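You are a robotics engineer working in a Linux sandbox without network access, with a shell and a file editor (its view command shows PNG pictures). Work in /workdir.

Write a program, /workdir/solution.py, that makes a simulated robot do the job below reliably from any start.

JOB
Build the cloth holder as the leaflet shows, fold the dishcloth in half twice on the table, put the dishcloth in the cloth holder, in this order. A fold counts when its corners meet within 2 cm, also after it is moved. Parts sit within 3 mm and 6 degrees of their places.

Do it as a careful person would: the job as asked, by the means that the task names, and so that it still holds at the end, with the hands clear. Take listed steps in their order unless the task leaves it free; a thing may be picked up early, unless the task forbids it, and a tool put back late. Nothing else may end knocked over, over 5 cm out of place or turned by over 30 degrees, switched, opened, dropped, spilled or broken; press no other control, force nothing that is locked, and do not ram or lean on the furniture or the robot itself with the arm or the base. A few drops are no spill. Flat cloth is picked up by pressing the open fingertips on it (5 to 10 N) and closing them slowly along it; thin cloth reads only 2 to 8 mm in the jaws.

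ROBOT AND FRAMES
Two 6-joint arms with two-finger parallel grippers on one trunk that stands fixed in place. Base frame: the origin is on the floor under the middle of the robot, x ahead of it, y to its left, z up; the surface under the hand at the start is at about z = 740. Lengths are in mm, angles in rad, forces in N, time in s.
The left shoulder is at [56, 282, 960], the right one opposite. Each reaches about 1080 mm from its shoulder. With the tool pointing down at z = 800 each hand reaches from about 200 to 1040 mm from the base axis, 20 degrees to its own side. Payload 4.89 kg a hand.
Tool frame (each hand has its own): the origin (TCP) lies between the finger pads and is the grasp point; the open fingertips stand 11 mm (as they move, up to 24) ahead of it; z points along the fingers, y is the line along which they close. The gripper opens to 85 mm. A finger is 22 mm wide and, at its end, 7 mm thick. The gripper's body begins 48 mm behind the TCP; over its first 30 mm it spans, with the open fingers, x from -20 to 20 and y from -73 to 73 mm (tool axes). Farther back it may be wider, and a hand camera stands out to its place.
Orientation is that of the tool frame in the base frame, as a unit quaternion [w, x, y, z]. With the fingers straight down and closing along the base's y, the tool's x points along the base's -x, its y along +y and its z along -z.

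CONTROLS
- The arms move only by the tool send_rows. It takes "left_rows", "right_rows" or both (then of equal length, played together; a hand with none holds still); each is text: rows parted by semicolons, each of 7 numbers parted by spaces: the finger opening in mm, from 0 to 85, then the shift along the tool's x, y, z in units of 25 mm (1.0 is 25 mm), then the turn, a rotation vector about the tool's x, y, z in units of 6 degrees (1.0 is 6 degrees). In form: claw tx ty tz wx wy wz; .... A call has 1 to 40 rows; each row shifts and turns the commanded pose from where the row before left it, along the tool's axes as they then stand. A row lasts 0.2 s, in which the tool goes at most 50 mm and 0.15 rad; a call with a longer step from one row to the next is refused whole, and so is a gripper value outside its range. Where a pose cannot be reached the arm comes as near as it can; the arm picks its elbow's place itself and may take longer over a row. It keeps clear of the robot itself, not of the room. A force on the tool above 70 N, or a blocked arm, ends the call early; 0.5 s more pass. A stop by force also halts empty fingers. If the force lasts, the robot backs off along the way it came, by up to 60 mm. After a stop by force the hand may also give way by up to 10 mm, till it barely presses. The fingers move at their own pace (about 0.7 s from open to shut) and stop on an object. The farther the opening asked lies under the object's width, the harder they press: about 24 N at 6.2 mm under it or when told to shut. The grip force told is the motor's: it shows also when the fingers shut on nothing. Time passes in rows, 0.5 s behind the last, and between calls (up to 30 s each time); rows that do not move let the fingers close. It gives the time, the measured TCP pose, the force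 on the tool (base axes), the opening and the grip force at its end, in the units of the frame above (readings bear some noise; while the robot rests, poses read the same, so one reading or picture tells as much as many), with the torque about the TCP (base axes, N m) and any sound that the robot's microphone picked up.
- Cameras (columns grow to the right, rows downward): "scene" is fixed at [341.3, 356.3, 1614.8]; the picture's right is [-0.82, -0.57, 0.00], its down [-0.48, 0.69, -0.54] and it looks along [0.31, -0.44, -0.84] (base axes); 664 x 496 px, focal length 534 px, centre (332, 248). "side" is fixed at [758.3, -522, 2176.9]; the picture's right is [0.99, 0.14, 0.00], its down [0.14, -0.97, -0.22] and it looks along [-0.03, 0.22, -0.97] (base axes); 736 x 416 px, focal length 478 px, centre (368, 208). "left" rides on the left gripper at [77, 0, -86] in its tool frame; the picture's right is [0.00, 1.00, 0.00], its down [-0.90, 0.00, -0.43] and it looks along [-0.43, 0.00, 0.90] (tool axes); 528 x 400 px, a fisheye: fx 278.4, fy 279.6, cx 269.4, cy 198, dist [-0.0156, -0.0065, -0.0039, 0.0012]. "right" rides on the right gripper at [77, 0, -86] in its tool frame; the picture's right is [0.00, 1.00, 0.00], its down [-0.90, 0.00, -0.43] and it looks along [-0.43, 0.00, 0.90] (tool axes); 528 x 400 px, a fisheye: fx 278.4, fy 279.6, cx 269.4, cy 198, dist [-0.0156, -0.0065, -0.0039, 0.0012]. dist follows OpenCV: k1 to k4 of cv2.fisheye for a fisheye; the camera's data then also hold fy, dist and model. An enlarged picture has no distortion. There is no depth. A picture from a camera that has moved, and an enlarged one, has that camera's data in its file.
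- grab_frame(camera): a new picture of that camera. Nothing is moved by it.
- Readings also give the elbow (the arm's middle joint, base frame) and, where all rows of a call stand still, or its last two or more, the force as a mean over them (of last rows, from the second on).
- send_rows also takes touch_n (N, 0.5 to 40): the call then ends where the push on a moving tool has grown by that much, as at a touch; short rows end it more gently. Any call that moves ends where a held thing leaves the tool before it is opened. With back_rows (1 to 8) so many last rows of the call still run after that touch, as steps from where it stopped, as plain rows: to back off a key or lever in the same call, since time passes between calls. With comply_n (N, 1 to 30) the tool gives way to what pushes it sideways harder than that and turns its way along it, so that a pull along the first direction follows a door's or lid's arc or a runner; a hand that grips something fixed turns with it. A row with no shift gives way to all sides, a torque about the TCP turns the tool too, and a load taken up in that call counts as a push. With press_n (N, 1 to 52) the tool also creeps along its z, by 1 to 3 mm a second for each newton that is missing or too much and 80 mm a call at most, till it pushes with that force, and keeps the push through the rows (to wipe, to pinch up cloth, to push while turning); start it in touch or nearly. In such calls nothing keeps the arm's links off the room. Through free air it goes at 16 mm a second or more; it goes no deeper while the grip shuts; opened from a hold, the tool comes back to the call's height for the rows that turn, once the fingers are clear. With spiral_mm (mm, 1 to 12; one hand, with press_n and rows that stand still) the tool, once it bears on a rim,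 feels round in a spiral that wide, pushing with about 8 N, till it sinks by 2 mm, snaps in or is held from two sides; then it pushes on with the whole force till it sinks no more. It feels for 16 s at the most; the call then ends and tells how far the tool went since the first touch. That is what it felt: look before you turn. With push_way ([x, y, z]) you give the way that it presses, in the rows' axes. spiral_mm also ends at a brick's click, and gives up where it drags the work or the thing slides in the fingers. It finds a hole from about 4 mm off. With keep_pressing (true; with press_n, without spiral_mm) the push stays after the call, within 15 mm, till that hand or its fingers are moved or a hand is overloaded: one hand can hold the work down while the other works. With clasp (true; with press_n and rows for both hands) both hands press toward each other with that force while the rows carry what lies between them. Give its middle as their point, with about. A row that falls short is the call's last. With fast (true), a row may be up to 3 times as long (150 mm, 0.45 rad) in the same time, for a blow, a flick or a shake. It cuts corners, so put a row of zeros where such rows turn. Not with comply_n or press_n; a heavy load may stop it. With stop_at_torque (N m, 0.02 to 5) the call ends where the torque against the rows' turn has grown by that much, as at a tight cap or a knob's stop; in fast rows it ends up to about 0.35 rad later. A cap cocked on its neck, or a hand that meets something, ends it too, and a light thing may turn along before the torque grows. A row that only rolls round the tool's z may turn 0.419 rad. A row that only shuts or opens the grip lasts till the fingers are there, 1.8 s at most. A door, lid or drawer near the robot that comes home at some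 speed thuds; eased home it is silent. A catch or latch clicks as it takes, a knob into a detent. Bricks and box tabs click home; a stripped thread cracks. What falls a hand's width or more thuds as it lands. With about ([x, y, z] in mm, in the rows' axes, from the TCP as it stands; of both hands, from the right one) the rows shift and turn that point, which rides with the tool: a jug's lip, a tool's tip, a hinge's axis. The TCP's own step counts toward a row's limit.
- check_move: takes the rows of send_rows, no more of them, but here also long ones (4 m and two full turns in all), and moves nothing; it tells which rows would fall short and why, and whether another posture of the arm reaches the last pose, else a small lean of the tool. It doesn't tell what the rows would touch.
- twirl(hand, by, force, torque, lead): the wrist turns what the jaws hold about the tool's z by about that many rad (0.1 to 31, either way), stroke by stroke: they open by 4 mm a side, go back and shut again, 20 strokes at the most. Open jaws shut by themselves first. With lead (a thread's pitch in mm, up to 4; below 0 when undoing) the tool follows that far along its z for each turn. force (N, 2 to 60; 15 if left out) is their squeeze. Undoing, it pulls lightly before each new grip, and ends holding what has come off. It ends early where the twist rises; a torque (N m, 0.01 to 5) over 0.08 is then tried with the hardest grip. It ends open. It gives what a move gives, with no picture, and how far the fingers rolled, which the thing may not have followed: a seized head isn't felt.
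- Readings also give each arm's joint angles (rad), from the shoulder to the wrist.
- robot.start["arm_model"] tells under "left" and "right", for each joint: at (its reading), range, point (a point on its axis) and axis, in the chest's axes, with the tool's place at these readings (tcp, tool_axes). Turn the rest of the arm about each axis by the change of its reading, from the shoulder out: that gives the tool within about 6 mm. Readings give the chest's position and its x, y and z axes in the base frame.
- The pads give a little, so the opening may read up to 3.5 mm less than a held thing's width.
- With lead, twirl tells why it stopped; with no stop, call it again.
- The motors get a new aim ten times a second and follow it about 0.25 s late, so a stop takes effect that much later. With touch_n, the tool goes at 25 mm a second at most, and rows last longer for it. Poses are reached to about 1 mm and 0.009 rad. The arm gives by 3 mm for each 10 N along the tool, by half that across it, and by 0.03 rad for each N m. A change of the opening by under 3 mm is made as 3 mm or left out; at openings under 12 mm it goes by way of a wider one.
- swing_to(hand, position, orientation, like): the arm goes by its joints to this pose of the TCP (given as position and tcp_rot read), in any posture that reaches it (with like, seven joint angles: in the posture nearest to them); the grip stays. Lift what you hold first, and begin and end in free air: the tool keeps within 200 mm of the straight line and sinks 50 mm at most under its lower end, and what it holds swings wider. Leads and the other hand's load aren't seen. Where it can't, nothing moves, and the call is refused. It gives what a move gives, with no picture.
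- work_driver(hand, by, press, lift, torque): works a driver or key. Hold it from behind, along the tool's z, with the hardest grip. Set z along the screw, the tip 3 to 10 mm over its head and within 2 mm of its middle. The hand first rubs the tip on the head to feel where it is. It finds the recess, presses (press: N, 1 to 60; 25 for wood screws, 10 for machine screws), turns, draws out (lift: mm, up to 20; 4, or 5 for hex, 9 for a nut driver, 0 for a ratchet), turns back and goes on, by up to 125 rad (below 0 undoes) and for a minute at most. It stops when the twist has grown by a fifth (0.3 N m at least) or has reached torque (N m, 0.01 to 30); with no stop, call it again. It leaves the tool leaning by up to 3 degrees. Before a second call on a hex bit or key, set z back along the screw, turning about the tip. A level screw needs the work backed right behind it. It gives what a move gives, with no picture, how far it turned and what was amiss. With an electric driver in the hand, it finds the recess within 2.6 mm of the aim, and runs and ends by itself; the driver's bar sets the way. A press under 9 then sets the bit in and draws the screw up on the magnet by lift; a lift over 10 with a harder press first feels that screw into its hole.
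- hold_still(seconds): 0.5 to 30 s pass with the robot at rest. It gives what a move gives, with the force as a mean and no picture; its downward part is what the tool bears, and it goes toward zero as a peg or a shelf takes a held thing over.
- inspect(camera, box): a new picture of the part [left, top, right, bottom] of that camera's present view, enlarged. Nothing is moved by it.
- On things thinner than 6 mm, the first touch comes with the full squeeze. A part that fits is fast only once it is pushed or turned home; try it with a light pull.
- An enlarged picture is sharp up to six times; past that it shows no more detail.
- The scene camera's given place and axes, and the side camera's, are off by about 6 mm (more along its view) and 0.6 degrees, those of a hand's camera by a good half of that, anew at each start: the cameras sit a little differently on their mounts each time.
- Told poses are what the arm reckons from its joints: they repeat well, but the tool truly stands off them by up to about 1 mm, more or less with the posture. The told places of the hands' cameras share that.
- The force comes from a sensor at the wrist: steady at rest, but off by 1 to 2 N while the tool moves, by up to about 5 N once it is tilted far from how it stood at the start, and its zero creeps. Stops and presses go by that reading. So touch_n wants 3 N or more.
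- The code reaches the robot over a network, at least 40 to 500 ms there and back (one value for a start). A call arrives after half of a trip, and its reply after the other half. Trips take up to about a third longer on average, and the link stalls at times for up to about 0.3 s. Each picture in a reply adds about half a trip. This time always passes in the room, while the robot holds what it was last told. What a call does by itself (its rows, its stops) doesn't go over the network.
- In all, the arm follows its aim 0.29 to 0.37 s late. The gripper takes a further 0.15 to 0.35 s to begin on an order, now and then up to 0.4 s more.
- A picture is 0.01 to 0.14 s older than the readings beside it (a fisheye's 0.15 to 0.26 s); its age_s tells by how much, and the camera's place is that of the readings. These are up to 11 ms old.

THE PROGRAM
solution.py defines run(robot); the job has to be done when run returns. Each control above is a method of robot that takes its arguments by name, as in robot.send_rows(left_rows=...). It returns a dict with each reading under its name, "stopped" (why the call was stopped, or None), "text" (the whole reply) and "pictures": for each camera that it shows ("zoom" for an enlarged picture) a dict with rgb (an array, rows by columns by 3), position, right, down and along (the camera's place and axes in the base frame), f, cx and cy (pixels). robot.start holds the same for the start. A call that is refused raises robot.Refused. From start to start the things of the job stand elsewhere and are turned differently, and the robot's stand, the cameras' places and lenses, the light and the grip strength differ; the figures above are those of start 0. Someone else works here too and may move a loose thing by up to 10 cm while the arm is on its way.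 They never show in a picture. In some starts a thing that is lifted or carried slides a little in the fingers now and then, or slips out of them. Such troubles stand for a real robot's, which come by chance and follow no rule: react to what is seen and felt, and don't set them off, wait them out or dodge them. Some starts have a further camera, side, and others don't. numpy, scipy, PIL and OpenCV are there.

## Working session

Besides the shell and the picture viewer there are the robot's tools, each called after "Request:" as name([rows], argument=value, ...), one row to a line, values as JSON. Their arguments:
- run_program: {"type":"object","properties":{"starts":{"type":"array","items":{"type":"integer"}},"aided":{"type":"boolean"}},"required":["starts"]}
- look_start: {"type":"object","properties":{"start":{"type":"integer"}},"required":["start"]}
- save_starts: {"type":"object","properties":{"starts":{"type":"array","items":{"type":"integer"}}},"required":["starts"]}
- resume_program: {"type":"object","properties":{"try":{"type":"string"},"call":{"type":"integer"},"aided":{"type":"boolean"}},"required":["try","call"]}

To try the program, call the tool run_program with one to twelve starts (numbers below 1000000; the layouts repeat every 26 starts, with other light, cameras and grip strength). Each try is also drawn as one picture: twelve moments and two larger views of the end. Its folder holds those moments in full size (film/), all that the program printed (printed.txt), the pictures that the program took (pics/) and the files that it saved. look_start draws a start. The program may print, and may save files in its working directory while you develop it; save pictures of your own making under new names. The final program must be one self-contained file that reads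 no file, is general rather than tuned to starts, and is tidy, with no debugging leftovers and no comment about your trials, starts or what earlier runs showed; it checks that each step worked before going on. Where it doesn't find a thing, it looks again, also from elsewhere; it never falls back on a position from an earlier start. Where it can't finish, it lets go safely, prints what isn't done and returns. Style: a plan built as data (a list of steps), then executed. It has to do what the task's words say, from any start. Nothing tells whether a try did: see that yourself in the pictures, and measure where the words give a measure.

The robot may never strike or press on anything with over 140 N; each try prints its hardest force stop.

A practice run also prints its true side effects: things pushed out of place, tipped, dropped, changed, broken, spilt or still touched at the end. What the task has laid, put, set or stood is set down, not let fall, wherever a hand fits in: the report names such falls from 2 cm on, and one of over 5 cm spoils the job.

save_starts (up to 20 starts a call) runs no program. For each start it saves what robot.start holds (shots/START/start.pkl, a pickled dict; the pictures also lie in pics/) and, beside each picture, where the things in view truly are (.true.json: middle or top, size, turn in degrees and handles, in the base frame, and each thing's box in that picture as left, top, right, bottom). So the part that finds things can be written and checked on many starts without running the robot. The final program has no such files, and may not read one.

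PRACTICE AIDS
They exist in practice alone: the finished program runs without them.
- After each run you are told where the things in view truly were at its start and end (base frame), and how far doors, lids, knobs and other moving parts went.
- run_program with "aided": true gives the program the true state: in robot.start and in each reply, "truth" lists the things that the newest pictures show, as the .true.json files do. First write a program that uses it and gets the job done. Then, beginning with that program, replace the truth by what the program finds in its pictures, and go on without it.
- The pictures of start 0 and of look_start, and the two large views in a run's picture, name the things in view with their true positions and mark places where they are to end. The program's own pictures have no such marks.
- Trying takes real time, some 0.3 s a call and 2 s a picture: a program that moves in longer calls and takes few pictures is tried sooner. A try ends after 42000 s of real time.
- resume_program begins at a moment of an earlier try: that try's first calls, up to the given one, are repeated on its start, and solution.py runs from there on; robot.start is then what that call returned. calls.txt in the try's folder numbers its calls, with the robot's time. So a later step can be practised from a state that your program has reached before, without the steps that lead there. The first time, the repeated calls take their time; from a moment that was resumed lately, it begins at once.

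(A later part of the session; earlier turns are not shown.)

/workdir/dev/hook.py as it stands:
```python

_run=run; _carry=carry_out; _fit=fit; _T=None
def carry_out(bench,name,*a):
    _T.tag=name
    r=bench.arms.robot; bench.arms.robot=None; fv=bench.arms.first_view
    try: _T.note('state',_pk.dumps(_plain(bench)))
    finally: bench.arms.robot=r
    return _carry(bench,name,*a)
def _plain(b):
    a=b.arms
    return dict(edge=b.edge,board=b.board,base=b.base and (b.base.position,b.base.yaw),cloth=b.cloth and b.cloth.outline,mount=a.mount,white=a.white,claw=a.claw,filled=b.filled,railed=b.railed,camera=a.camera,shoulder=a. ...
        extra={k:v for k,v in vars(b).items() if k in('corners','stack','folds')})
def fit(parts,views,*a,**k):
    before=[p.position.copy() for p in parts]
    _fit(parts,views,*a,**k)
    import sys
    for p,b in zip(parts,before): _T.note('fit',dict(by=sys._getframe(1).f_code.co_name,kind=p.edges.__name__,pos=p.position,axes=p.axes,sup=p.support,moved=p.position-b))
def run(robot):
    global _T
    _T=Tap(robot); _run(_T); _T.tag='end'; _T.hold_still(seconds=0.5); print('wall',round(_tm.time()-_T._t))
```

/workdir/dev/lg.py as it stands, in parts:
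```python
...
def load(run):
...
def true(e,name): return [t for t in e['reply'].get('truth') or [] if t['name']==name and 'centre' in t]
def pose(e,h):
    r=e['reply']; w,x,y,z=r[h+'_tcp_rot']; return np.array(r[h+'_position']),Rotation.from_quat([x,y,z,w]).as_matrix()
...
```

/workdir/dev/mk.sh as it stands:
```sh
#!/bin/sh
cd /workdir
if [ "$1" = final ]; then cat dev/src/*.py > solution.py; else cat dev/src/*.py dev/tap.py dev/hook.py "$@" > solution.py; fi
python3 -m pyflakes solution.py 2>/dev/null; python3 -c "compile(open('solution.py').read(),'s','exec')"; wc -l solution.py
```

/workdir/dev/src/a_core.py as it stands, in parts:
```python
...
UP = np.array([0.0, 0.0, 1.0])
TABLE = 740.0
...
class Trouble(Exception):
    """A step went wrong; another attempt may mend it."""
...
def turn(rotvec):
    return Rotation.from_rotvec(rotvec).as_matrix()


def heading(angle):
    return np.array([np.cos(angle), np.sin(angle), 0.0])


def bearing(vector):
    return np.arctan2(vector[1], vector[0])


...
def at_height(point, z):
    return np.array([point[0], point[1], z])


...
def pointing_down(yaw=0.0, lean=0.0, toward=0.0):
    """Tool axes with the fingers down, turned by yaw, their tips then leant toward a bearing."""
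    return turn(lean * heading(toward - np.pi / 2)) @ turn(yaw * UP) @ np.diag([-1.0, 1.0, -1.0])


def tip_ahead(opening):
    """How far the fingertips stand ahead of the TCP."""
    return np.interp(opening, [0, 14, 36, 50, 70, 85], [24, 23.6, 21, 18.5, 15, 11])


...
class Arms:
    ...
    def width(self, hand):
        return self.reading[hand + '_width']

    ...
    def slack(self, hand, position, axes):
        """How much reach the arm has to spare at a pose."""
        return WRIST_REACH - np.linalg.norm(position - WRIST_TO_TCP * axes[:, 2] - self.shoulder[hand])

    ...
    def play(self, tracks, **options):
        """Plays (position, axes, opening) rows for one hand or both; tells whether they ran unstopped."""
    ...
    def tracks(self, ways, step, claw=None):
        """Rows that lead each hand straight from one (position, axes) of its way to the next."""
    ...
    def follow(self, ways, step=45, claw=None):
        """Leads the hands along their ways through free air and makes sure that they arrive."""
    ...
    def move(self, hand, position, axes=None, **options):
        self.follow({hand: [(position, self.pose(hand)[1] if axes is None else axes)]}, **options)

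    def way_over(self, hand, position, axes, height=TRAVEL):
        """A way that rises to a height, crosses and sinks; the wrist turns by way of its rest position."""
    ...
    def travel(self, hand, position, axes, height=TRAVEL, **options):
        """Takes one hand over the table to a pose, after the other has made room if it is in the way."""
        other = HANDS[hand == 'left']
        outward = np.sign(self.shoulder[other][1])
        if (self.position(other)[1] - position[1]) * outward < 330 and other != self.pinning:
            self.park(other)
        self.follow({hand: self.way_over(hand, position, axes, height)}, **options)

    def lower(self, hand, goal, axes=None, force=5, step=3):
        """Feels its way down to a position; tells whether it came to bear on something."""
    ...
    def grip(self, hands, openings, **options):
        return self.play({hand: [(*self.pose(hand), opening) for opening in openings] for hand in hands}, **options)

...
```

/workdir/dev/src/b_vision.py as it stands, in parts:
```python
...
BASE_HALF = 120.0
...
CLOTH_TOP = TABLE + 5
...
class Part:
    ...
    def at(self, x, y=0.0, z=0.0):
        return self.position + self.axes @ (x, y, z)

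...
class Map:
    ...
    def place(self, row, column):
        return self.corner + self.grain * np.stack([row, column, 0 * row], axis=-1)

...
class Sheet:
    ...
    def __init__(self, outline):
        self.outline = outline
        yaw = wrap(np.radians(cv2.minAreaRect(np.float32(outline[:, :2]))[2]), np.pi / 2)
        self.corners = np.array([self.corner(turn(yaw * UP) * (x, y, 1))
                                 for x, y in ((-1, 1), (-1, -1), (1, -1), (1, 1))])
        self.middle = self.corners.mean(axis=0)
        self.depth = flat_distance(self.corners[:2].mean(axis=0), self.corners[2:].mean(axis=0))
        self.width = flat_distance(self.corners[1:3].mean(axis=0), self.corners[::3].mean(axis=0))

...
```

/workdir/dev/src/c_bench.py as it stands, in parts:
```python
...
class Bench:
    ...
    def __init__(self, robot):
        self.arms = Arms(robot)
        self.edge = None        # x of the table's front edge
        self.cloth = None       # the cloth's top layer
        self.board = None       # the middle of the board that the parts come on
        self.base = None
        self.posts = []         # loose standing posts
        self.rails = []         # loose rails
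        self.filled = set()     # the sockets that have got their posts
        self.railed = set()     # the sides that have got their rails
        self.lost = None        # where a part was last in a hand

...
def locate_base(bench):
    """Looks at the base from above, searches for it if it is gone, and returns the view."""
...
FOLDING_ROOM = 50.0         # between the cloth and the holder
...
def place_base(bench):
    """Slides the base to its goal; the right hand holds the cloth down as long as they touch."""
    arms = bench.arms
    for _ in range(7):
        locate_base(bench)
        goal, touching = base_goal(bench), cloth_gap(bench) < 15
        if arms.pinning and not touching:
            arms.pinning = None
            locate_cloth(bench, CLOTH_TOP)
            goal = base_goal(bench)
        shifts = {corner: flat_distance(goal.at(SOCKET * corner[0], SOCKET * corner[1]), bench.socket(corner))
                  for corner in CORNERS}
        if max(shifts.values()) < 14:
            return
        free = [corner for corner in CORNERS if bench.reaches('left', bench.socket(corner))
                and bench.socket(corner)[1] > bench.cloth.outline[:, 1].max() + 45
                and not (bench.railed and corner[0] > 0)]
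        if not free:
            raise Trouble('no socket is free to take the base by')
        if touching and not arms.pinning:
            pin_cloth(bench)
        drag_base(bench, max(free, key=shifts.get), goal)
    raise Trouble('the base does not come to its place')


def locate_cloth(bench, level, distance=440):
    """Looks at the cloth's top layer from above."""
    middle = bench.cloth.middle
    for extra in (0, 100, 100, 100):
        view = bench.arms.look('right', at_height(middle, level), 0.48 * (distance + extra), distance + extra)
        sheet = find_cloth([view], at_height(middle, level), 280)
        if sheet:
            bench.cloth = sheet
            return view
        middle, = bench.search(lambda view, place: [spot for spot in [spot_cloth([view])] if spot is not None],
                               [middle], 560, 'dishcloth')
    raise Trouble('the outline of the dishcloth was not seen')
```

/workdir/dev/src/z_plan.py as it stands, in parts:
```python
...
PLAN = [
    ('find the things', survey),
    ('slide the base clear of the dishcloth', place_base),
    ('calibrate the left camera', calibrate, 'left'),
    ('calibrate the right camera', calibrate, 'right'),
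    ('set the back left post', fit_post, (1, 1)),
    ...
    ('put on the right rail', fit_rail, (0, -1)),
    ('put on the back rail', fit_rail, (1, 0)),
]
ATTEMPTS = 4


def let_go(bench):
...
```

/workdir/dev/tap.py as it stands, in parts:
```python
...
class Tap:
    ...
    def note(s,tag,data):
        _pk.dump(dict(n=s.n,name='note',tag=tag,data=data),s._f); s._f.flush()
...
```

```bash
cd /workdir; cat dev/e10.py; echo ------; cat dev/e4.py; echo -----; cat dev/e3.py; cat dev/xlib.py | head -150
```

```text
def run(robot):
    x=X(robot); t0=time.time()
    C=x.cloth()
    h='left'; edge=455
    R=down(-np.pi/2,np.radians(45),0)
    tip=np.array([edge+1,C[:,1].mean()+52,750.])
    P=tip-R[:,2]*24
    x.multi({h:[(P+[-40,0,100],R),(P+[-40,0,10],R),(P,R)]},claw=70,step=25); x.show(h); print(x.s['left_joint angles'])
    x.grip(h,[35,0]); x.show(h,'clamp'); x.cloth()
    b=x.true('cloth holder')[0]; yaw=np.radians(b['yaw']+90); c=np.array(b['centre']); Q=rz(yaw)
    def at(u,z,lean,v=-20):
        R=Q@down(-np.pi/2,np.radians(lean),0); return c+Q@[u,v,z]-R[:,2]*24,R
    R2=down(-np.pi/2,np.radians(80),0)
    x.multi({h:[(P+[20,0,70],None),(P+[90,0,200],None),at(100,190,45)]},step=25); x.show(h); x.cloth(); print(x.s['left_joint angles'])
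    x.go('right',c+Q@[0,-190,110],Q@down(np.pi/2,np.radians(55),np.pi/2),claw=85); x.show('right')
    def look(): robot.inspect(camera='right',box=[120,20,420,320])
    x.go(h,*at(80,115,45),step=20); look(); x.cloth()
    x.go(h,*at(40,100,45),step=15); look(); x.cloth()
    x.go(h,*at(-15,65,45),step=15); look(); x.cloth()
    x.go(h,*at(-55,28,45),step=15); look(); x.cloth()
    x.go(h,*at(-58,15,45),step=10); look(); x.cloth(); x.show(h)
    p,R=x.pose(h); up=R[:,1]*np.sign(R[2,1])
    x.send({h:[(p+up*(w-10)/2,R,w) for w in (20,30,40,50,50)]}); x.cloth(); x.show(h)
    look()
    x.by(h,Q@[-50,0,32],step=6); x.cloth(); x.show(h)
    look()
    print(time.time()-t0)
------
def run(robot):
    x=X(robot); t0=time.time()
    C=x.cloth()
    inset,op,lean=(40,50,0.6) if C[0][0]>500 else (32,40,0.6)
    x.go('left',[550,400,1000],down(0))
    h='right'
    a=np.array([C[0][0]+70,min(C[0][1],C[3][1])-inset+op/2,740])
    R=down(0)
    x.multi({h:[(a+[0,0,160],R),(a+[0,0,50],R)]},claw=op)
    robot.grab_frame(camera=h)
    x.by(h,[0,0,-35],step=3,touch_n=4); x.show(h,'touch')
    x.grip(h,[op]*3+list(np.linspace(op,0,8)[1:])+[0,0],press_n=8); x.show(h,'pinch'); C=x.cloth()
    robot.inspect(camera=h,box=[170,170,370,320])
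    S=x.pose(h)[0]
    def arc(t):
        a=S-[0,0,24]; b=np.array([C[1][0]+70,(C[1][1]+C[2][1])/2+inset+8,772])
        tip=a+(b-a)*(1-np.cos(np.pi*t))/2+[0,0,85*np.sin(np.pi*t)]
        Q=down(0,lean*t,np.pi/2)
        return tip-Q[:,2]*24,Q
    mid=C.mean(0)+[70,0,0]
    for T in (np.linspace(0,.5,6)[1:],np.linspace(.5,1,6)[1:]):
        x.multi({h:[arc(t) for t in T]},step=15); x.show('right');x.cloth()
        x.zoom('scene',mid,230)
    robot.inspect(camera=h,box=[120,130,420,350])
    x.grip(h,[20,35,35]); x.cloth()
    robot.inspect(camera=h,box=[120,130,420,350])
    x.multi({h:[(x.pose(h)[0]+[0,-55,15],None),(x.pose(h)[0]+[0,-60,100],None)]},step=10); x.cloth()
    x.go(h,[mid[0]+40,mid[1]-70,880],down(0),claw=85); x.cloth()
    x.zoom('scene',mid,230)
    robot.grab_frame(camera='right')
    print(time.time()-t0)
-----
def run(robot):
    x=X(robot); t0=time.time()
    C=x.cloth()
    key=round(C[0][0]),round(C[0][1])
    inset,op,lean={(501,27):(28,36,0.6),(451,28):(42,50,0.6)}[key]
    H=['left','right']
    far={'left':C[3],'right':C[2]}; sg={'left':-1,'right':1}
    P={h:np.array([far[h][0]-inset+op/2,far[h][1]+sg[h]*22,740]) for h in H}
    R=down(np.pi/2)
    x.multi({h:[(P[h]+[0,0,160],R),(P[h]+[0,0,40],R)] for h in H},claw=op)
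    for h in H:
        x.by(h,[0,0,-30],step=3,touch_n=4); x.show(h,'touch')
    x.grip(H,[op]*3+list(np.linspace(op,0,8)[1:])+[0],press_n=7); x.show('left');x.show('right','pinch'); C=x.cloth()
    for h in H: robot.inspect(camera=h,box=[170,170,370,320])
    near={'left':C[0],'right':C[1]}
    S={h:x.pose(h)[0] for h in H}
    def arc(h,t):
        a=S[h]-[0,0,24]; b=np.array([near[h][0]+inset,near[h][1]+sg[h]*22,762])
        tip=a+(b-a)*(1-np.cos(np.pi*t))/2+[0,0,85*np.sin(np.pi*t)]
        Q=down(np.pi/2,lean*t,0)
        return tip-Q[:,2]*24,Q
    mid=C.mean(0)
    for T in (np.linspace(0,.5,6)[1:],np.linspace(.5,1,6)[1:]):
        x.multi({h:[arc(h,t) for t in T] for h in H},step=15); x.show('left');x.show('right');x.cloth()
        x.zoom('scene',mid,260)
    for h in H: robot.inspect(camera=h,box=[120,130,420,350])
    x.grip(H,[15,30,30]); x.cloth()
    for h in H: robot.inspect(camera=h,box=[120,130,420,350])
    x.multi({h:[(x.pose(h)[0]+[-50,0,10],None),(x.pose(h)[0]+[-60,0,100],None)] for h in H},step=10); x.cloth()
    x.zoom('scene',mid,260)
    robot.grab_frame(camera='right')
    print(time.time()-t0)
import numpy as np, cv2, time, pickle
from scipy.spatial.transform import Rotation as Rot
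np.set_printoptions(precision=1, suppress=True, linewidth=200)
DOWN=np.diag([-1.,1.,-1.])
def rz(a): return Rot.from_rotvec([0,0,a]).as_matrix()
def down(yaw=0., lean=0., toward=None):
    R=rz(yaw)@DOWN
    if lean:
        t=yaw if toward is None else toward
        R=Rot.from_rotvec(lean*np.array([np.sin(t),-np.cos(t),0])).as_matrix()@R
    return R
class X:
    def __init__(s,robot):
        s.r=robot; s.s=robot.start
        if 'left_position' not in s.s: s.s=robot.hold_still(seconds=0.5)
        s.claw={h:(85 if s.s[h+'_width']>80 else (0 if s.s[h+'_finger_force']>5 else s.s[h+'_width'])) for h in('left','right')}
    def pose(s,h):
        q=s.s[h+'_tcp_rot']; return np.array(s.s[h+'_position']),Rot.from_quat([*q[1:],q[0]]).as_matrix()
    def text(s,h,poses):
        p,R=s.pose(h); out=[]
        for q,Q,c in poses:
            out.append(' '.join('%.5f'%v for v in [c,*(R.T@(q-p)/25),*(Rot.from_matrix(R.T@Q).as_rotvec()/np.radians(6))])); p,R=q,Q
        s.claw[h]=poses[-1][2]
        return ';'.join(out)
    def send(s,tr,**k):
        n=len(next(iter(tr.values())))
        for i in range(0,n,40):
            s.s=s.r.send_rows(**{h+'_rows':s.text(h,t[i:i+40]) for h,t in tr.items()},**k)
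            if s.s['stopped']: break
        return s.s
    def line(s,a,b,n,c):
        w=Rot.from_matrix(a[1].T@b[1]).as_rotvec()
        return [(a[0]+(b[0]-a[0])*t,a[1]@Rot.from_rotvec(w*t).as_matrix(),c) for t in np.arange(1,n+1)/n]
    def steps(s,a,b,step): return int(max(1,np.ceil(np.linalg.norm(b[0]-a[0])/step),np.ceil(Rot.from_matrix(a[1].T@b[1]).magnitude()/0.14)))
    def multi(s,ways,step=40,claw=None,**k):
        cur={h:s.pose(h) for h in ways}; tr={h:[] for h in ways}
        for i in range(len(next(iter(ways.values())))):
            nx={h:(np.array(w[i][0],float),cur[h][1] if w[i][1] is None else w[i][1]) for h,w in ways.items()}
            n=max(s.steps(cur[h],nx[h],step) for h in ways)
            for h in ways: tr[h]+=s.line(cur[h],nx[h],n,s.claw[h] if claw is None else claw)
            cur=nx
        return s.send(tr,**k)
    def go(s,h,p,R=None,**k): return s.multi({h:[(p,R)]},**k)
    def by(s,h,d,**k): return s.go(h,s.pose(h)[0]+d,**k)
    def grip(s,hs,cs,**k):
        if isinstance(hs,str): hs=[hs]
        return s.send({h:[(*s.pose(h),c) for c in cs] for h in hs},**k)
    def true(s,name): return [t for t in s.s['truth'] if t['name']==name and 'centre' in t]
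    def show(s,h,tag=''):
        print(tag,'t',s.s['time_s'],h,s.s[h+'_position'],'F',s.s[h+'_wrist_force'],'w',s.s[h+'_width'],s.s[h+'_finger_force'],[ (k,v) for k,v in s.s.items() if not k.startswith(('stopped in','left_','right_','chest','left joints','right joints')) and k not in('text','truth','pictures','time_s','stopped','arm_model')])
    def cloth(s,tag=''):
        t=s.true('dishcloth')[0]; print(tag,'cloth',{k:v for k,v in t.items() if k not in('name','corners','box')}); return np.array(t['own_corners'])
    def zoom(s,cam,P,r):
        c=s.cams[cam] if hasattr(s,'cams') and cam in s.cams else None
        if c is None:
            c=s.r.start['pictures'].get(cam) or s.r.grab_frame(camera=cam)['pictures'][cam]
            s.cams={**getattr(s,'cams',{}),cam:c}
        d=np.array(P)-c['position']; z=d@c['along']; u=c['cx']+c['f']*(d@c['right'])/z; v=c['cy']+c['f']*(d@c['down'])/z; q=c['f']*r/z
        H,W=c['rgb'].shape[:2]
        return s.r.inspect(camera=cam,box=[int(max(0,u-q)),int(max(0,v-q*.75)),int(min(W,u+q)),int(min(H,v+q*.75))])
```

View /workdir/start0/pics/000_scene.png

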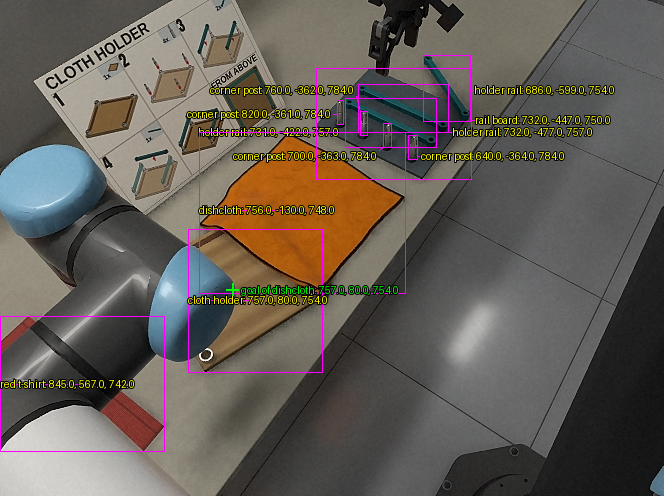

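```bash
cd /workdir; cat dev/truths.py; python3 - <<'E'
import json,glob,numpy as np
for s in range(26):
    T={}
    for f in glob.glob(f'shots/{s}/pics/*.true.json')+glob.glob(f'shots/{s}/*.true.json'):
        d=json.load(open(f))
        d=d if isinstance(d,list) else d.get('things',d)
        for t in d:
            T.setdefault(t['name'],[]).append(t)
    if s==0:
        for k,v in T.items(): print(k,v[0])
    c=T['dishcloth'][0]; 
    def g(n): 
        t=[t for t in T.get(n,[]) if 'centre' in t]
        return (np.round(np.array(t[0]['centre'][:2])-c['centre'][:2]).astype(int).tolist(),t[0].get('yaw')) if t else None
    print(s,c['centre'],np.array(c['own_corners'])[:,:2].astype(int).tolist(),'|',[ (n[:5],g(n)) for n in T if n not in('dishcloth','corner post','holder rail') and g(n)])
E
```

```text
import json,glob,sys
def truth(s):
    out=[]
    for f in glob.glob(f'/workdir/shots/{s}/pics/*.true.json'):
        for t in json.load(open(f))['things']:
            t.pop('box',None)
            if t not in out: out.append(t)
    return out
if __name__=='__main__':
  for s in range(26):
    print('==',s)
    for t in sorted(truth(s),key=lambda t:t['name']):
        if t['name']=='dishcloth': print('  cloth',[[int(a) for a in c] for c in t['own_corners']],t['lies_open'])
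        elif t['name'] in('corner post',): print('  p',[int(a) for a in t['centre']],[int(a) for a in t['size']],t['tilt'],end='')
        else: print('  ',t['name'],[int(a) for a in t.get('centre',t.get('top'))],[int(a) for a in t.get('size',[])],t.get('yaw'),t.get('tilt'),end=';')
    print()
cloth holder {'name': 'cloth holder', 'centre': [757.0, 80.0, 754.0], 'size': [240.0, 240.0, 28.0], 'yaw': -109.0, 'tilt': 0, 'foot_top_z': [740.0, 768.0], 'box': [345, 79, 441, 148]}
corner post {'name': 'corner post', 'centre': [640.0, -364.0, 784.0], 'size': [14.0, 14.0, 68.0], 'yaw': -89.0, 'tilt': 0, 'foot_top_z': [750.0, 818.0]}
holder rail {'name': 'holder rail', 'centre': [686.0, -599.0, 754.0], 'size': [21.0, 228.0, 14.0], 'yaw': 52.0, 'tilt': 5, 'foot_top_z': [740.0, 768.0], 'box': [309, 309, 367, 370]}
dishcloth {'name': 'dishcloth', 'centre': [756.0, -130.0, 748.0], 'corners': [[605.0, 18.0, 783.0], [600.0, -272.0, 745.0], [903.0, -279.0, 743.0], [896.0, 17.0, 743.0]], 'top_z': 783.0, 'own_corners': [[605.0, 18.0, 783.0], [600.0, -272.0, 745.0], [903.0, -279.0, 743.0], [896.0, 17.0, 743.0]], 'lies_open': 0.99, 'box': [335, 133, 432, 242]}
table {'name': 'table', 'top': [945.0, -140.0, 740.0], 'size': [2100.0, 780.0], 'yaw': 90.0}
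rail board {'name': 'rail board', 'centre': [732.0, -447.0, 750.0], 'size': [230.0, 270.0, 20.0], 'yaw': -89.0, 'tilt': 0, 'foot_top_z': [740.0, 760.0], 'box': [310, 246, 410, 334]}
red t-shirt {'name': 'red t-shirt', 'centre': [845.0, 567.0, 742.0], 'corners': [[592.0, 681.0, 743.0], [678.0, 335.0, 742.0], [1011.0, 335.0, 742.0], [1097.0, 681.0, 743.0]], 'top_z': 748.0, 'own_corners': [[678.0, 335.0, 742.0], [1011.0, 335.0, 742.0], [1097.0, 681.0, 743.0], [592.0, 681.0, 743.0]], 'lies_open': 1.0, 'neck': [845.0, 769.0, 742.0], 'box': [378, 0, 495, 65]}
0 [756.0, -130.0, 748.0] [[605, 18], [600, -272], [903, -279], [896, 17]] | [('cloth', ([1, 210], -109.0)), ('rail ', ([-24, -317], -89.0)), ('red t', ([89, 697], None))]
1 [706.0, -31.0, 743.0] [[551, 128], [548, -174], [852, -183], [854, 119]] | [('cloth', ([47, 288], -85.0)), ('rail ', ([-31, -309], -92.0)), ('red t', ([89, 698], None)), ('cloth', ([299, -44], -90.0))]
2 [606.0, -131.0, 743.0] [[451, 28], [448, -274], [752, -283], [754, 19]] | [('cloth', ([35, 298], -88.0)), ('rail ', ([-11, -309], -90.0)), ('cloth', ([318, 87], -79.0))]
3 [606.0, 19.0, 743.0] [[451, 177], [448, -125], [752, -133], [754, 169]] | [('cloth', ([-44, 300], -105.0)), ('rail ', ([-31, -318], -88.0)), ('cloth', ([317, 9], -87.0))]
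4 [606.0, -31.0, 743.0] [[451, 127], [448, -175], [752, -183], [754, 119]] | [('cloth', ([47, 275], -92.0)), ('rail ', ([-11, -309], -90.0)), ('red t', ([89, 697], None)), ('cloth', ([342, 66], -88.0))]
5 [655.0, -81.0, 743.0] [[497, 74], [499, -225], [802, -232], [800, 70]] | [('cloth', ([-26, 297], -74.0)), ('rail ', ([-10, -309], -90.0))]
6 [656.0, -80.0, 749.0] [[505, 72], [497, -220], [801, -231], [803, 63]] | [('cloth', ([1, 195], -79.0)), ('rail ', ([-37, -310], -91.0))]
7 [755.0, 19.0, 743.0] [[601, 178], [598, -124], [902, -133], [902, 170]] | [('cloth', ([14, 295], -68.0)), ('rail ', ([-6, -311], -93.0))]
8 [656.0, -81.0, 743.0] [[501, 77], [498, -225], [802, -233], [804, 69]] | [('cloth', ([-17, 282], -94.0)), ('rail ', ([-24, -313], -91.0))]
9 [756.0, -131.0, 743.0] [[601, 27], [598, -275], [902, -283], [904, 19]] | [('cloth', ([3, 292], -79.0))]
10 [756.0, -80.0, 747.0] [[611, 78], [598, -221], [901, -231], [902, 69]] | [('cloth', ([8, 224], -65.0)), ('rail ', ([-11, -310], -90.0))]
11 [656.0, -31.0, 743.0] [[501, 127], [498, -174], [802, -183], [803, 115]] | [('cloth', ([44, 270], -93.0)), ('red t', ([89, 697], None)), ('rail ', ([-27, -312], -89.0))]
12 [706.0, -130.0, 747.0] [[556, 19], [549, -273], [852, -280], [839, 22]] | [('cloth', ([-25, 227], -103.0)), ('rail ', ([-11, -310], -90.0))]
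13 [806.0, -80.0, 748.0] [[669, 80], [649, -222], [953, -230], [953, 61]] | [('cloth', ([29, 214], -100.0)), ('rail ', ([-11, -310], -90.0))]
14 [655.0, -179.0, 743.0] [[502, -25], [497, -321], [800, -332], [804, -30]] | [('cloth', ([-48, 277], -84.0)), ('rail ', ([-10, -311], -90.0)), ('cloth', ([322, -42], -69.0))]
15 [756.0, -81.0, 743.0] [[601, 77], [598, -225], [902, -233], [904, 69]] | [('cloth', ([24, 332], -94.0)), ('rail ', ([-11, -309], -90.0))]
16 [656.0, -131.0, 743.0] [[501, 27], [498, -275], [802, -283], [804, 19]] | [('cloth', ([-7, 314], -103.0)), ('rail ', ([-11, -309], -90.0))]
17 [806.0, -131.0, 743.0] [[651, 27], [648, -275], [952, -283], [954, 19]] | [('cloth', ([63, 334], -94.0))]
18 [657.0, -180.0, 743.0] [[506, -21], [499, -323], [801, -331], [804, -30]] | [('cloth', ([-18, 283], -107.0)), ('rail ', ([-12, -310], -90.0))]
19 [805.0, -80.0, 745.0] [[657, 80], [655, -219], [952, -231], [947, 72]] | [('cloth', ([22, 272], -56.0)), ('rail ', ([-35, -320], -95.0))]
20 [606.0, 19.0, 743.0] [[451, 177], [448, -125], [752, -133], [754, 169]] | [('cloth', ([28, 309], -85.0)), ('rail ', ([-24, -312], -93.0)), ('red t', ([89, 697], None)), ('cloth', ([288, 22], -94.0))]
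21 [706.0, 20.0, 749.0] [[553, 174], [548, -118], [850, -131], [852, 162]] | [('cloth', ([-10, 180], -66.0)), ('rail ', ([-11, -310], -90.0))]
22 [806.0, -31.0, 743.0] [[651, 127], [648, -175], [952, -183], [954, 119]] | [('cloth', ([-31, 332], -87.0)), ('rail ', ([-11, -309], -90.0))]
23 [656.0, -30.0, 748.0] [[508, 126], [498, -170], [800, -181], [799, 114]] | [('cloth', ([24, 197], -72.0)), ('rail ', ([-11, -310], -90.0)), ('cloth', ([364, 133], -72.0))]
24 [706.0, -181.0, 743.0] [[551, -23], [548, -325], [852, -333], [854, -31]] | [('cloth', ([70, 300], -91.0)), ('rail ', ([-22, -312], -87.0)), ('red t', ([89, 697], None))]
25 [756.0, -131.0, 743.0] [[601, 27], [598, -275], [902, -283], [904, 19]] | [('cloth', ([-9, 303], -84.0)), ('rail ', ([-11, -309], -90.0))]
```

```bash
cd /workdir; ls runs; cat runs/018_start26/printed.txt; ls runs/018_start26; tail -5 runs/018_start26/calls.txt | cut -c1-200
```

```text
003_start1
004_start21
005_start16
006_start16
006_start2
007_start16
008_start2
009_start16
010_start16
011_start16
012_start16
013_start16
014_start16
015_start16
016_start20
016_start29
016_start3
016_start46
017_start26
017_start33
017_start35
017_start40
017_start43
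017_start44
017_start45
017_start49
018_start26
018_start45
wall 614
calls.txt
film
film.png
log.pkl
pics
printed.txt
solution.py
238 529.5 s send_rows
239 531.0 s send_rows
240 534.8 s send_rows
241 535.0 s inspect
242 536.5 s hold_still
```

```bash
cd /workdir; cat dev/e7.py; cat runs/006_start16/printed.txt | cut -c1-330; echo; cat runs/007_start16/printed.txt | cut -c1-300
```

```text
def run(robot):
    x=X(robot); t0=time.time()
    C=x.cloth()
    x.multi({'right':[([560,-560,1000],down(0))]})
    h='left'; edge=455
    a=np.array([590,-190,740])
    R=down(0)
    x.multi({h:[(a+[0,0,160],R),(a+[0,0,50],R)]},claw=70)
    x.by(h,[0,0,-40],step=3,touch_n=4); x.show(h,'touch')
    x.grip(h,[70]*3,press_n=4); x.show(h,'press')
    x.by(h,[edge-35-515,60,0],step=8,press_n=4); x.show(h,'drag'); x.cloth()
    x.by(h,[0,0,100],step=20); C=x.cloth()
    robot.grab_frame(camera=h)
    R=down(-np.pi/2,np.pi/4,0)
    tip=np.array([edge+2,C[:,1].mean()+62,752.])
    P=tip-R[:,2]*24
    x.multi({h:[(P+[-60,0,100],R),(P+[-60,0,0],R)]},claw=70); x.show(h); print(x.s['left_joint angles'])
    robot.grab_frame(camera=h)
    x.go(h,P,step=10); x.show(h); x.cloth()
    robot.grab_frame(camera=h)
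    x.grip(h,[55,40,25,10,0,0]); x.show(h,'clamp'); x.cloth()
    robot.grab_frame(camera=h)
    x.by(h,[20,0,70],step=15); x.cloth()
    x.by(h,[70,0,160],step=25); x.cloth(); x.show(h)
    x.zoom('scene',x.pose(h)[0]-[0,0,90],200)
    b=x.true('cloth holder')[0]; yaw=np.radians(b['yaw']+90); c=np.array(b['centre']); Q=rz(yaw)
    R=Q@R
    def at(u,z): return c+Q@[u,0,z]-R[:,2]*24,R
    x.go(h,*at(40,220),step=30); x.cloth(); x.show(h)
    robot.grab_frame(camera=h)
    x.go(h,*at(40,135),step=20); x.cloth(); 
    x.zoom('scene',c+[0,0,50],220)
    for T in (np.linspace(0,.5,6)[1:],np.linspace(.5,1,6)[1:]):
        x.multi({h:[at(40-95*np.sin(t*np.pi/2),12+113*np.cos(t*np.pi/2)) for t in T]},step=20); x.cloth(); x.show(h)
        robot.grab_frame(camera=h)
    x.multi({h:[(x.pose(h)[0]+[0,0,6],None)]},claw=30); x.grip(h,[30]); x.cloth(); x.show(h)
    robot.grab_frame(camera=h)
    x.by(h,Q@[-55,0,0],step=8); x.cloth(); x.show(h)
    x.by(h,Q@[-15,0,100],step=25); x.cloth()
    x.go(h,c+[20,0,170],down(0),claw=85); x.cloth()
    x.zoom('scene',c+[0,0,50],220)
    robot.grab_frame(camera=h)
    print(time.time()-t0)
 cloth {'centre': [656.0, -131.0, 743.0], 'top_z': 746.0, 'own_corners': [[501.0, 27.0, 743.0], [498.0, -275.0, 745.0], [802.0, -283.0, 743.0], [804.0, 19.0, 743.0]], 'lies_open': 1.0}
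  stopped: stopped in row 7 (left hand): the force on the tool changed by as much as was asked; the commanded pose now lies on the row's line, as far along as the tool got
touch t 5.9 left [794.3, -2.9, 767.5] F [-1.2, -0.2, 2.5] w 36.4 0.4 [('stopped in row 7 (left hand)', "the force on the tool changed by as much as was asked; the commanded pose now lies on the row's line, as far along as the tool got")]
  stopped: stopped in row 8 (right hand): the force on the tool changed by as much as was asked; the commanded pose now lies on the row's line, as far along as the tool got
touch t 8.1 right [792.7, -260.9, 766.2] F [-0.4, 0.0, 2.2] w 36.4 0.4 [('stopped in row 8 (right hand)', "the force on the tool changed by as much as was asked; the commanded pose now lies on the row's line, as far along as the tool got")]
 t 16.1 left [794.4, -3.7, 768.3] F [-2.2, -1.5, 7.6] w 4.8 9.6 []
pinch t 16.1 right [792.3, -260.0, 767.9] F [-1.3, 2.6, 6.7] w 4.8 8.5 []
 cloth {'centre': [671.0, -132.0, 743.0], 'top_z': 757.0, 'own_corners': [[517.0, 26.0, 743.0], [518.0, -276.0, 745.0], [792.0, -271.0, 754.0], [796.0, 17.0, 743.0]], 'lies_open': 0.97}
 t 20.2 left [662.5, 0.8, 857.3] F [-0.2, -1.5, 0.3] w 4.8 8.8 []
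 t 20.2 right [661.8, -257.5, 857.0] F [-0.2, 1.9, 0.5] w 4.8 7.9 []
 cloth {'centre': [637.0, -130.0, 767.0], 'top_z': 846.0, 'own_corners': [[517.0, 26.0, 743.0], [518.0, -276.0, 745.0], [665.0, -271.0, 844.0], [672.0, 21.0, 833.0]], 'lies_open': 0.63}
 t 24.0 left [531.4, 3.7, 782.5] F [-0.4, -1.1, 1.0] w 4.8 8.9 []
 t 24.0 right [532.6, -253.9, 781.6] F [0.5, 1.5, 2.4] w 4.8 7.7 []
 cloth {'centre': [588.0, -129.0, 748.0], 'top_z': 772.0, 'own_corners': [[517.0, 26.0, 743.0], [518.0, -276.0, 745.0], [540.0, -268.0, 769.0], [547.0, 25.0, 762.0]], 'lies_open': 0.49}
 cloth {'centre': [585.0, -129.0, 747.0], 'top_z': 782.0, 'own_corners': [[517.0, 26.0, 743.0], [518.0, -276.0, 745.0], [549.0, -258.0, 779.0], [523.0, 22.0, 777.0]], 'lies_open': 0.52}
 cloth {'centre': [585.0, -129.0, 746.0], 'top_z': 759.0, 'own_corners': [[517.0, 26.0, 743.0], [518.0, -276.0, 744.0], [502.0, -271.0, 753.0], [512.0, 26.0, 753.0]], 'lies_open': 0.54}
78.31056642532349

 cloth {'centre': [585.0, -129.0, 746.0], 'top_z': 759.0, 'own_corners': [[517.0, 26.0, 743.0], [518.0, -276.0, 744.0], [502.0, -271.0, 753.0], [512.0, 26.0, 753.0]], 'lies_open': 0.54}
  stopped: stopped in row 11 (right hand): the force on the tool changed by as much as was asked; the commanded pose now lies on the row's line, as far along as the tool got
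touch t 42.2 right [587.9, 10.8, 767.0] F [-0.3, 0.1, 2.2] w 49.6 0.3 [('stopped in row 11 (right hand)', "the force on the tool changed by as much as was asked; the commanded pose now lies on the row's line, as far along as the tool got")]
pinch t 45.8 right [588.6, 10.7, 769.1] F [0.0, -2.3, 7.3] w 8.3 28.1 []
 cloth {'centre': [585.0, -109.0, 747.0], 'top_z': 766.0, 'own_corners': [[531.0, 46.0, 743.0], [518.0, -256.0, 744.0], [503.0, -251.0, 753.0], [526.0, 45.0, 748.0]], 'lies_open': 0.52}
 t 49.6 right [588.0, -104.0, 862.6] F [-1.5, -0.3, -1.1] w 8.3 27.0 []
 cloth {'centre': [585.0, -138.0, 773.0], 'top_z': 862.0, 'own_corners': [[533.0, -61.0, 849.0], [518.0, -256.0, 744.0], [503.0, -251.0, 753.0], [528.0, -63.0, 859.0]], 'lies_open': 0.34}
 t 53.6 right [588.3, -219.5, 791.4] F [-2.0, -1.2, -0.7] w 8.0 25.8 []
 cloth {'centre': [584.0, -180.0, 756.0], 'top_z': 802.0, 'own_corners': [[530.0, -177.0, 786.0], [518.0, -256.0, 744.0], [503.0, -251.0, 753.0], [527.0, -180.0, 796.0]], 'lies_open': 0.27}
 cloth {'centre': [584.0, -182.0, 755.0], 'top_z': 802.0, 'own_corners': [[519.0, -198.0, 795.0], [518.0, -256.0, 744.0], [502.0, -251.0, 751.0], [521.0, -265.0, 771.0]], 'lies_open': 0.27}
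 cloth {'centre': [584.0, -185.0, 753.0], 'top_z': 781.0, 'own_corners': [[521.0, -252.0, 761.0], [518.0, -256.0, 743.0], [502.0, -251.0, 748.0], [517.0, -268.0, 752.0]], 'lies_open': 0.28}
 cloth {'centre': [584.0, -185.0, 753.0], 'top_z': 781.0, 'own_corners': [[521.0, -252.0, 761.0], [518.0, -256.0, 743.0], [502.0, -251.0, 748.0], [517.0, -268.0, 752.0]], 'lies_open': 0.28}
86.35579347610474
```

View /workdir/runs/006_start16/film.png

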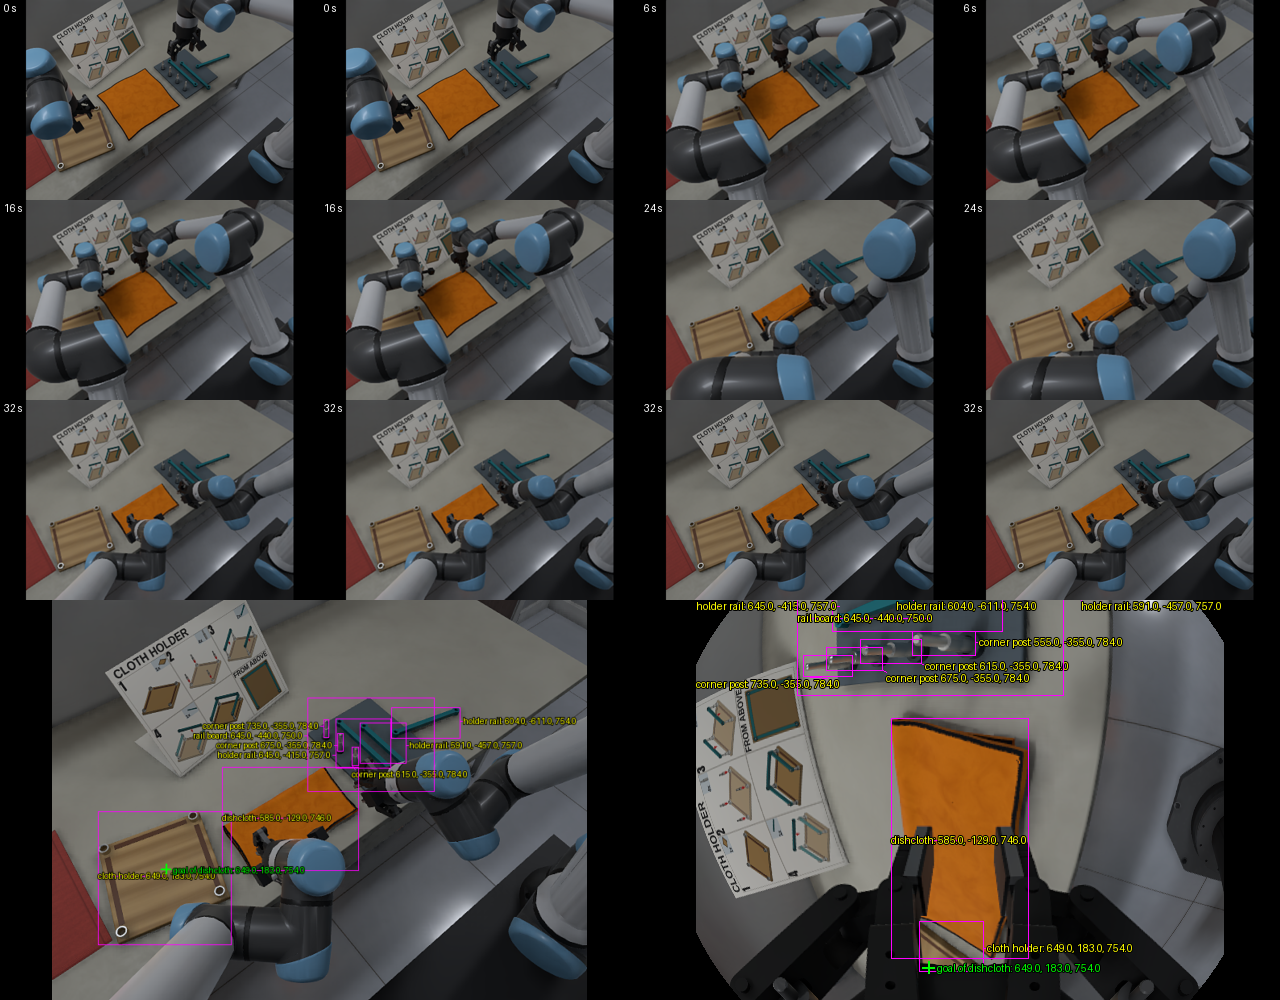

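```bash
cd /workdir; cat > dev/src/e_cloth.py <<'E'


# ---------------------------------------------------------------- the dishcloth

CLOTH_LEVELS = (CLOTH_TOP, TABLE + 14, TABLE + 25)      # of the top layer, by the number of folds
OVERHANG = 22.0             # how far the folded cloth stands over the table's edge to be taken


def by_tips(tips, axes, opening=0):
    """The pose of the TCP that puts the fingertips at a place."""
    return tips - tip_ahead(opening) * axes[:, 2], axes


def holds_cloth(arms, hand):
    return arms.claw[hand] == 0 and arms.width(hand) > 2


def slide_cloth(bench, margin):
    """Drags the cloth until it lies square beside the holder, its near side a margin inside the table's edge."""
    arms = bench.arms
    for _ in range(5):
        locate_cloth(bench)
        cloth = bench.cloth
        near = cloth.corners[:2].mean(axis=0)
        leftmost = bench.base.position[1] - BASE_HALF - FOLDING_ROOM - cloth.width / 2
        goal = np.array([bench.edge + margin, np.clip(near[1], leftmost - 10 - 30 * bench.folds, leftmost), near[2]])
        if abs(goal[0] - near[0]) < 6 and abs(goal[1] - near[1]) < 12 and abs(cloth.yaw) < 0.07:
            return
        inset = 70 if bench.folds else 45
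        arms.travel('right', near + inset * heading(cloth.yaw) + 45 * UP, pointing_down(cloth.yaw), claw=70)
        if not arms.lower('right', at_height(arms.position('right'), TABLE + 10)):
            raise Trouble('the fingers did not come down on the dishcloth')
        arms.grip(['right'], [70] * 3, press_n=4)
        end = at_height(goal + (inset, 0, 0), arms.position('right')[2])
        arms.play(arms.tracks({'right': [(end, pointing_down())]}, 8), press_n=4)
        cloth.middle += goal - near
    raise Trouble('the dishcloth does not come to its place')


def pinch(bench, spots, yaw, opening):
    """Presses open fingertips on the cloth and closes them along it; a hand leans where it could not reach."""
    arms, ways = bench.arms, {}
    for hand, spot in spots.items():
        leans = sorted(np.arange(-0.5, 0.51, 0.05), key=abs)
        poses = [by_tips(at_height(spot, TABLE + 30), pointing_down(yaw, lean, yaw), opening) for lean in leans]
        ways[hand] = arms.way_over(hand, *max(poses, key=lambda pose: min(arms.slack(hand, *pose), -18)))
    arms.follow(ways, claw=opening)
    for hand in spots:
        arms.lower(hand, arms.position(hand) - 35 * UP)
    arms.grip(spots, [opening] * 2 + list(np.linspace(opening, 0, 8)) + [0] * 2, press_n=7 + bench.folds)
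    if not all(holds_cloth(arms, hand) for hand in spots):
        raise Trouble('the dishcloth was not pinched')


def lay_over(bench, ends, yaw, outward):
    """Swings pinched cloth over to where the fingertips are to end and draws the open fingers out from it."""
    arms, ways = bench.arms, {}
    for hand, end in ends.items():
        position, axes = arms.pose(hand)
        start = position + tip_ahead(0) * axes[:, 2]
        twist = Rotation.from_matrix(axes.T @ pointing_down(yaw, 0.6, outward)).as_rotvec()
        ways[hand] = [by_tips(start + (end - start) * (1 - np.cos(a)) / 2 + 85 * np.sin(a) * UP,
                              axes @ turn(twist * a / np.pi)) for a in np.linspace(0, np.pi, 11)[1:]]
    arms.follow(ways, step=15)
    opening = 30 + 5 * bench.folds
    arms.grip(ends, [opening - 15, opening, opening])
    arms.follow({hand: [(arms.position(hand) - back * heading(outward) + up * UP, arms.pose(hand)[1])
                        for back, up in ((55, 12), (60, 60))] for hand in ends}, step=10)


def first_fold(bench):
    """Folds the far half of the cloth onto the near half, a corner in each hand."""
    slide_cloth(bench, 0)
    near_left, near_right, far_right, far_left = bench.cloth.corners
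    yaw = bench.cloth.yaw
    frame = turn(yaw * UP)
    pinch(bench, {'left': far_left + frame @ (-12, -24, 0), 'right': far_right + frame @ (-12, 24, 0)},
          yaw + np.pi / 2, 36)
    lay_over(bench, {'left': near_left + frame @ (51, -24, 17), 'right': near_right + frame @ (58, 21, 17)},
             yaw + np.pi / 2, yaw)
    bench.cloth.middle -= frame @ (60, 0, 0)
    bench.folds = 1
    locate_cloth(bench)


def second_fold(bench):
    """Folds the left half of the cloth onto the right half."""
    near_left, near_right, far_right, far_left = bench.cloth.corners
    yaw = bench.cloth.yaw
    frame = turn(yaw * UP)
    pinch(bench, {'right': near_left + frame @ (72, -17, 0)}, yaw, 50)
    lay_over(bench, {'right': near_right + frame @ (72, 73, 18)}, yaw, yaw + np.pi / 2)
    bench.cloth.middle -= frame @ (0, 55, 0)
    bench.folds = 2
    locate_cloth(bench)


LAYING_WAY = ((72, 190), (72, 118), (45, 100), (-10, 65), (-47, 28), (-50, 15))     # fingertips: depth, height


def stow_cloth(bench):
    """Takes the folded cloth by its faces at the table's edge and lays it into the holder."""
    arms = bench.arms
    slide_cloth(bench, -OVERHANG)
    locate_base(bench)
    corner = bench.cloth.corners[1]
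    grasp, axes = by_tips(np.array([bench.edge + 11, corner[1] + 54, TABLE + 10]), pointing_down(-np.pi / 2, np.pi / 4))
    arms.travel('left', grasp + (-25, 0, 10), axes, claw=70, step=25)
    arms.move('left', grasp, step=15)
    arms.grip(['left'], [35, 0])
    if not holds_cloth(arms, 'left'):
        raise Trouble('the folded dishcloth was not gripped')
    way = [by_tips(bench.base.at(depth, -20, height), bench.base.axes @ axes) for depth, height in LAYING_WAY]
    arms.follow({'left': [(grasp + (20, 0, 70), axes), (grasp + (90, 0, 215), axes), way[0]]}, step=25)
    arms.follow({'left': way[1:]}, step=15)
    position, axes = arms.pose('left')
    upper = axes[:, 1] * np.sign(axes[2, 1])
    arms.play({'left': [(position + upper * (opening - 10) / 2, axes, opening) for opening in (20, 30, 40, 50, 50)]})
    arms.move('left', arms.position('left') + bench.base.axes @ (-50, 0, 32), step=6)
    locate_base(bench)
E
python3 - <<'E'
import re
def sub(f,a,b,n=1):
    s=open(f).read(); assert s.count(a)>=1,(f,a); open(f,'w').write(s.replace(a,b) if n==0 else s.replace(a,b,n))
sub('dev/src/b_vision.py',"        self.middle = self.corners.mean(axis=0)\n","        self.middle = self.corners.mean(axis=0)\n        self.yaw = bearing(self.corners[0] - self.corners[1]) - np.pi / 2\n")
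sub('dev/src/c_bench.py',"        self.board = None ","        self.folds = 0\n        self.board = None ")
sub('dev/src/c_bench.py',"locate_cloth(bench, CLOTH_TOP)","locate_cloth(bench)")
sub('dev/src/c_bench.py','''def locate_cloth(bench, level, distance=440):
    """Looks at the cloth's top layer from above."""
    middle = bench.cloth.middle
''','''def locate_cloth(bench):
    """Looks at the cloth's top layer from above."""
    middle, level, distance = bench.cloth.middle, CLOTH_LEVELS[bench.folds], (440, 420, 300)[bench.folds]
''')
sub('dev/src/z_plan.py',"fit_rail, (1, 0)),\n","""fit_rail, (1, 0)),
    ('fold the dishcloth in half', first_fold),
    ('fold it in half again', second_fold),
    ('lay it into the holder', stow_cloth),
""")
E
cat > dev/ed.py <<'E'
def sub(f,a,b,n=1):
    f=f if '/' in f else __import__('glob').glob('/workdir/dev/src/'+f+'*')[0]
    s=open(f).read(); assert s.count(a)>=1,(f,a); assert n==0 or s.count(a)==1,('many',f,a); open(f,'w').write(s.replace(a,b))
E
cat > dev/nobuild.py <<'E'

PLAN[:]=[s for s in PLAN if s[1] not in (fit_post,fit_rail)]
E
cat >> dev/hook.py <<'E'
_find_cloth=find_cloth
def find_cloth(views,middle,half):
    s=_find_cloth(views,middle,half)
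    _T.note('cloth',dict(corners=s and s.corners,middle=middle,mount=views[0].mount.copy(),folds=None))
    return s
E
cat > dev/cl.py <<'E'
from lg import *
def own(e):
    t=true(e,'dishcloth'); return np.array(t[0]['own_corners']) if t else None
def fmt(C): return ' '.join('(%d,%d,%d)'%tuple(c-(0,0,740)) for c in np.round(C))
if __name__=='__main__':
  for run in sys.argv[1:]:
    L=load(run); print('==',run); last=None; C=None
    for e in L:
        if e['name']=='note':
            if e['tag']=='cloth' and e['data']['corners'] is not None and on: print('     seen',fmt(e['data']['corners']))
            continue
        on=e['tag'].startswith(('fold','lay','end')); r=e['reply']; C=own(e)
        if not on: last=C; continue
        hs=[h for h in('left','right') if h+'_rows' in e['args']]
        if C is not None and (last is None or np.abs(C-last).max()>1.5) or (r.get('stopped') and 'as much' not in r['stopped']):
            print(e['n'],' '.join('%s(%d,%d,%d)w%.1f'%(h[0],*(np.array(r[h+'_position'])-(0,0,740)),r[h+'_width']) for h in hs),'|',fmt(C) if C is not None else '',r.get('stopped') if 'as much' not in (r.get('stopped') or 'as much') else '')
            last=C
E
dev/mk.sh dev/nobuild.py
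```

```text
1317 solution.py
```

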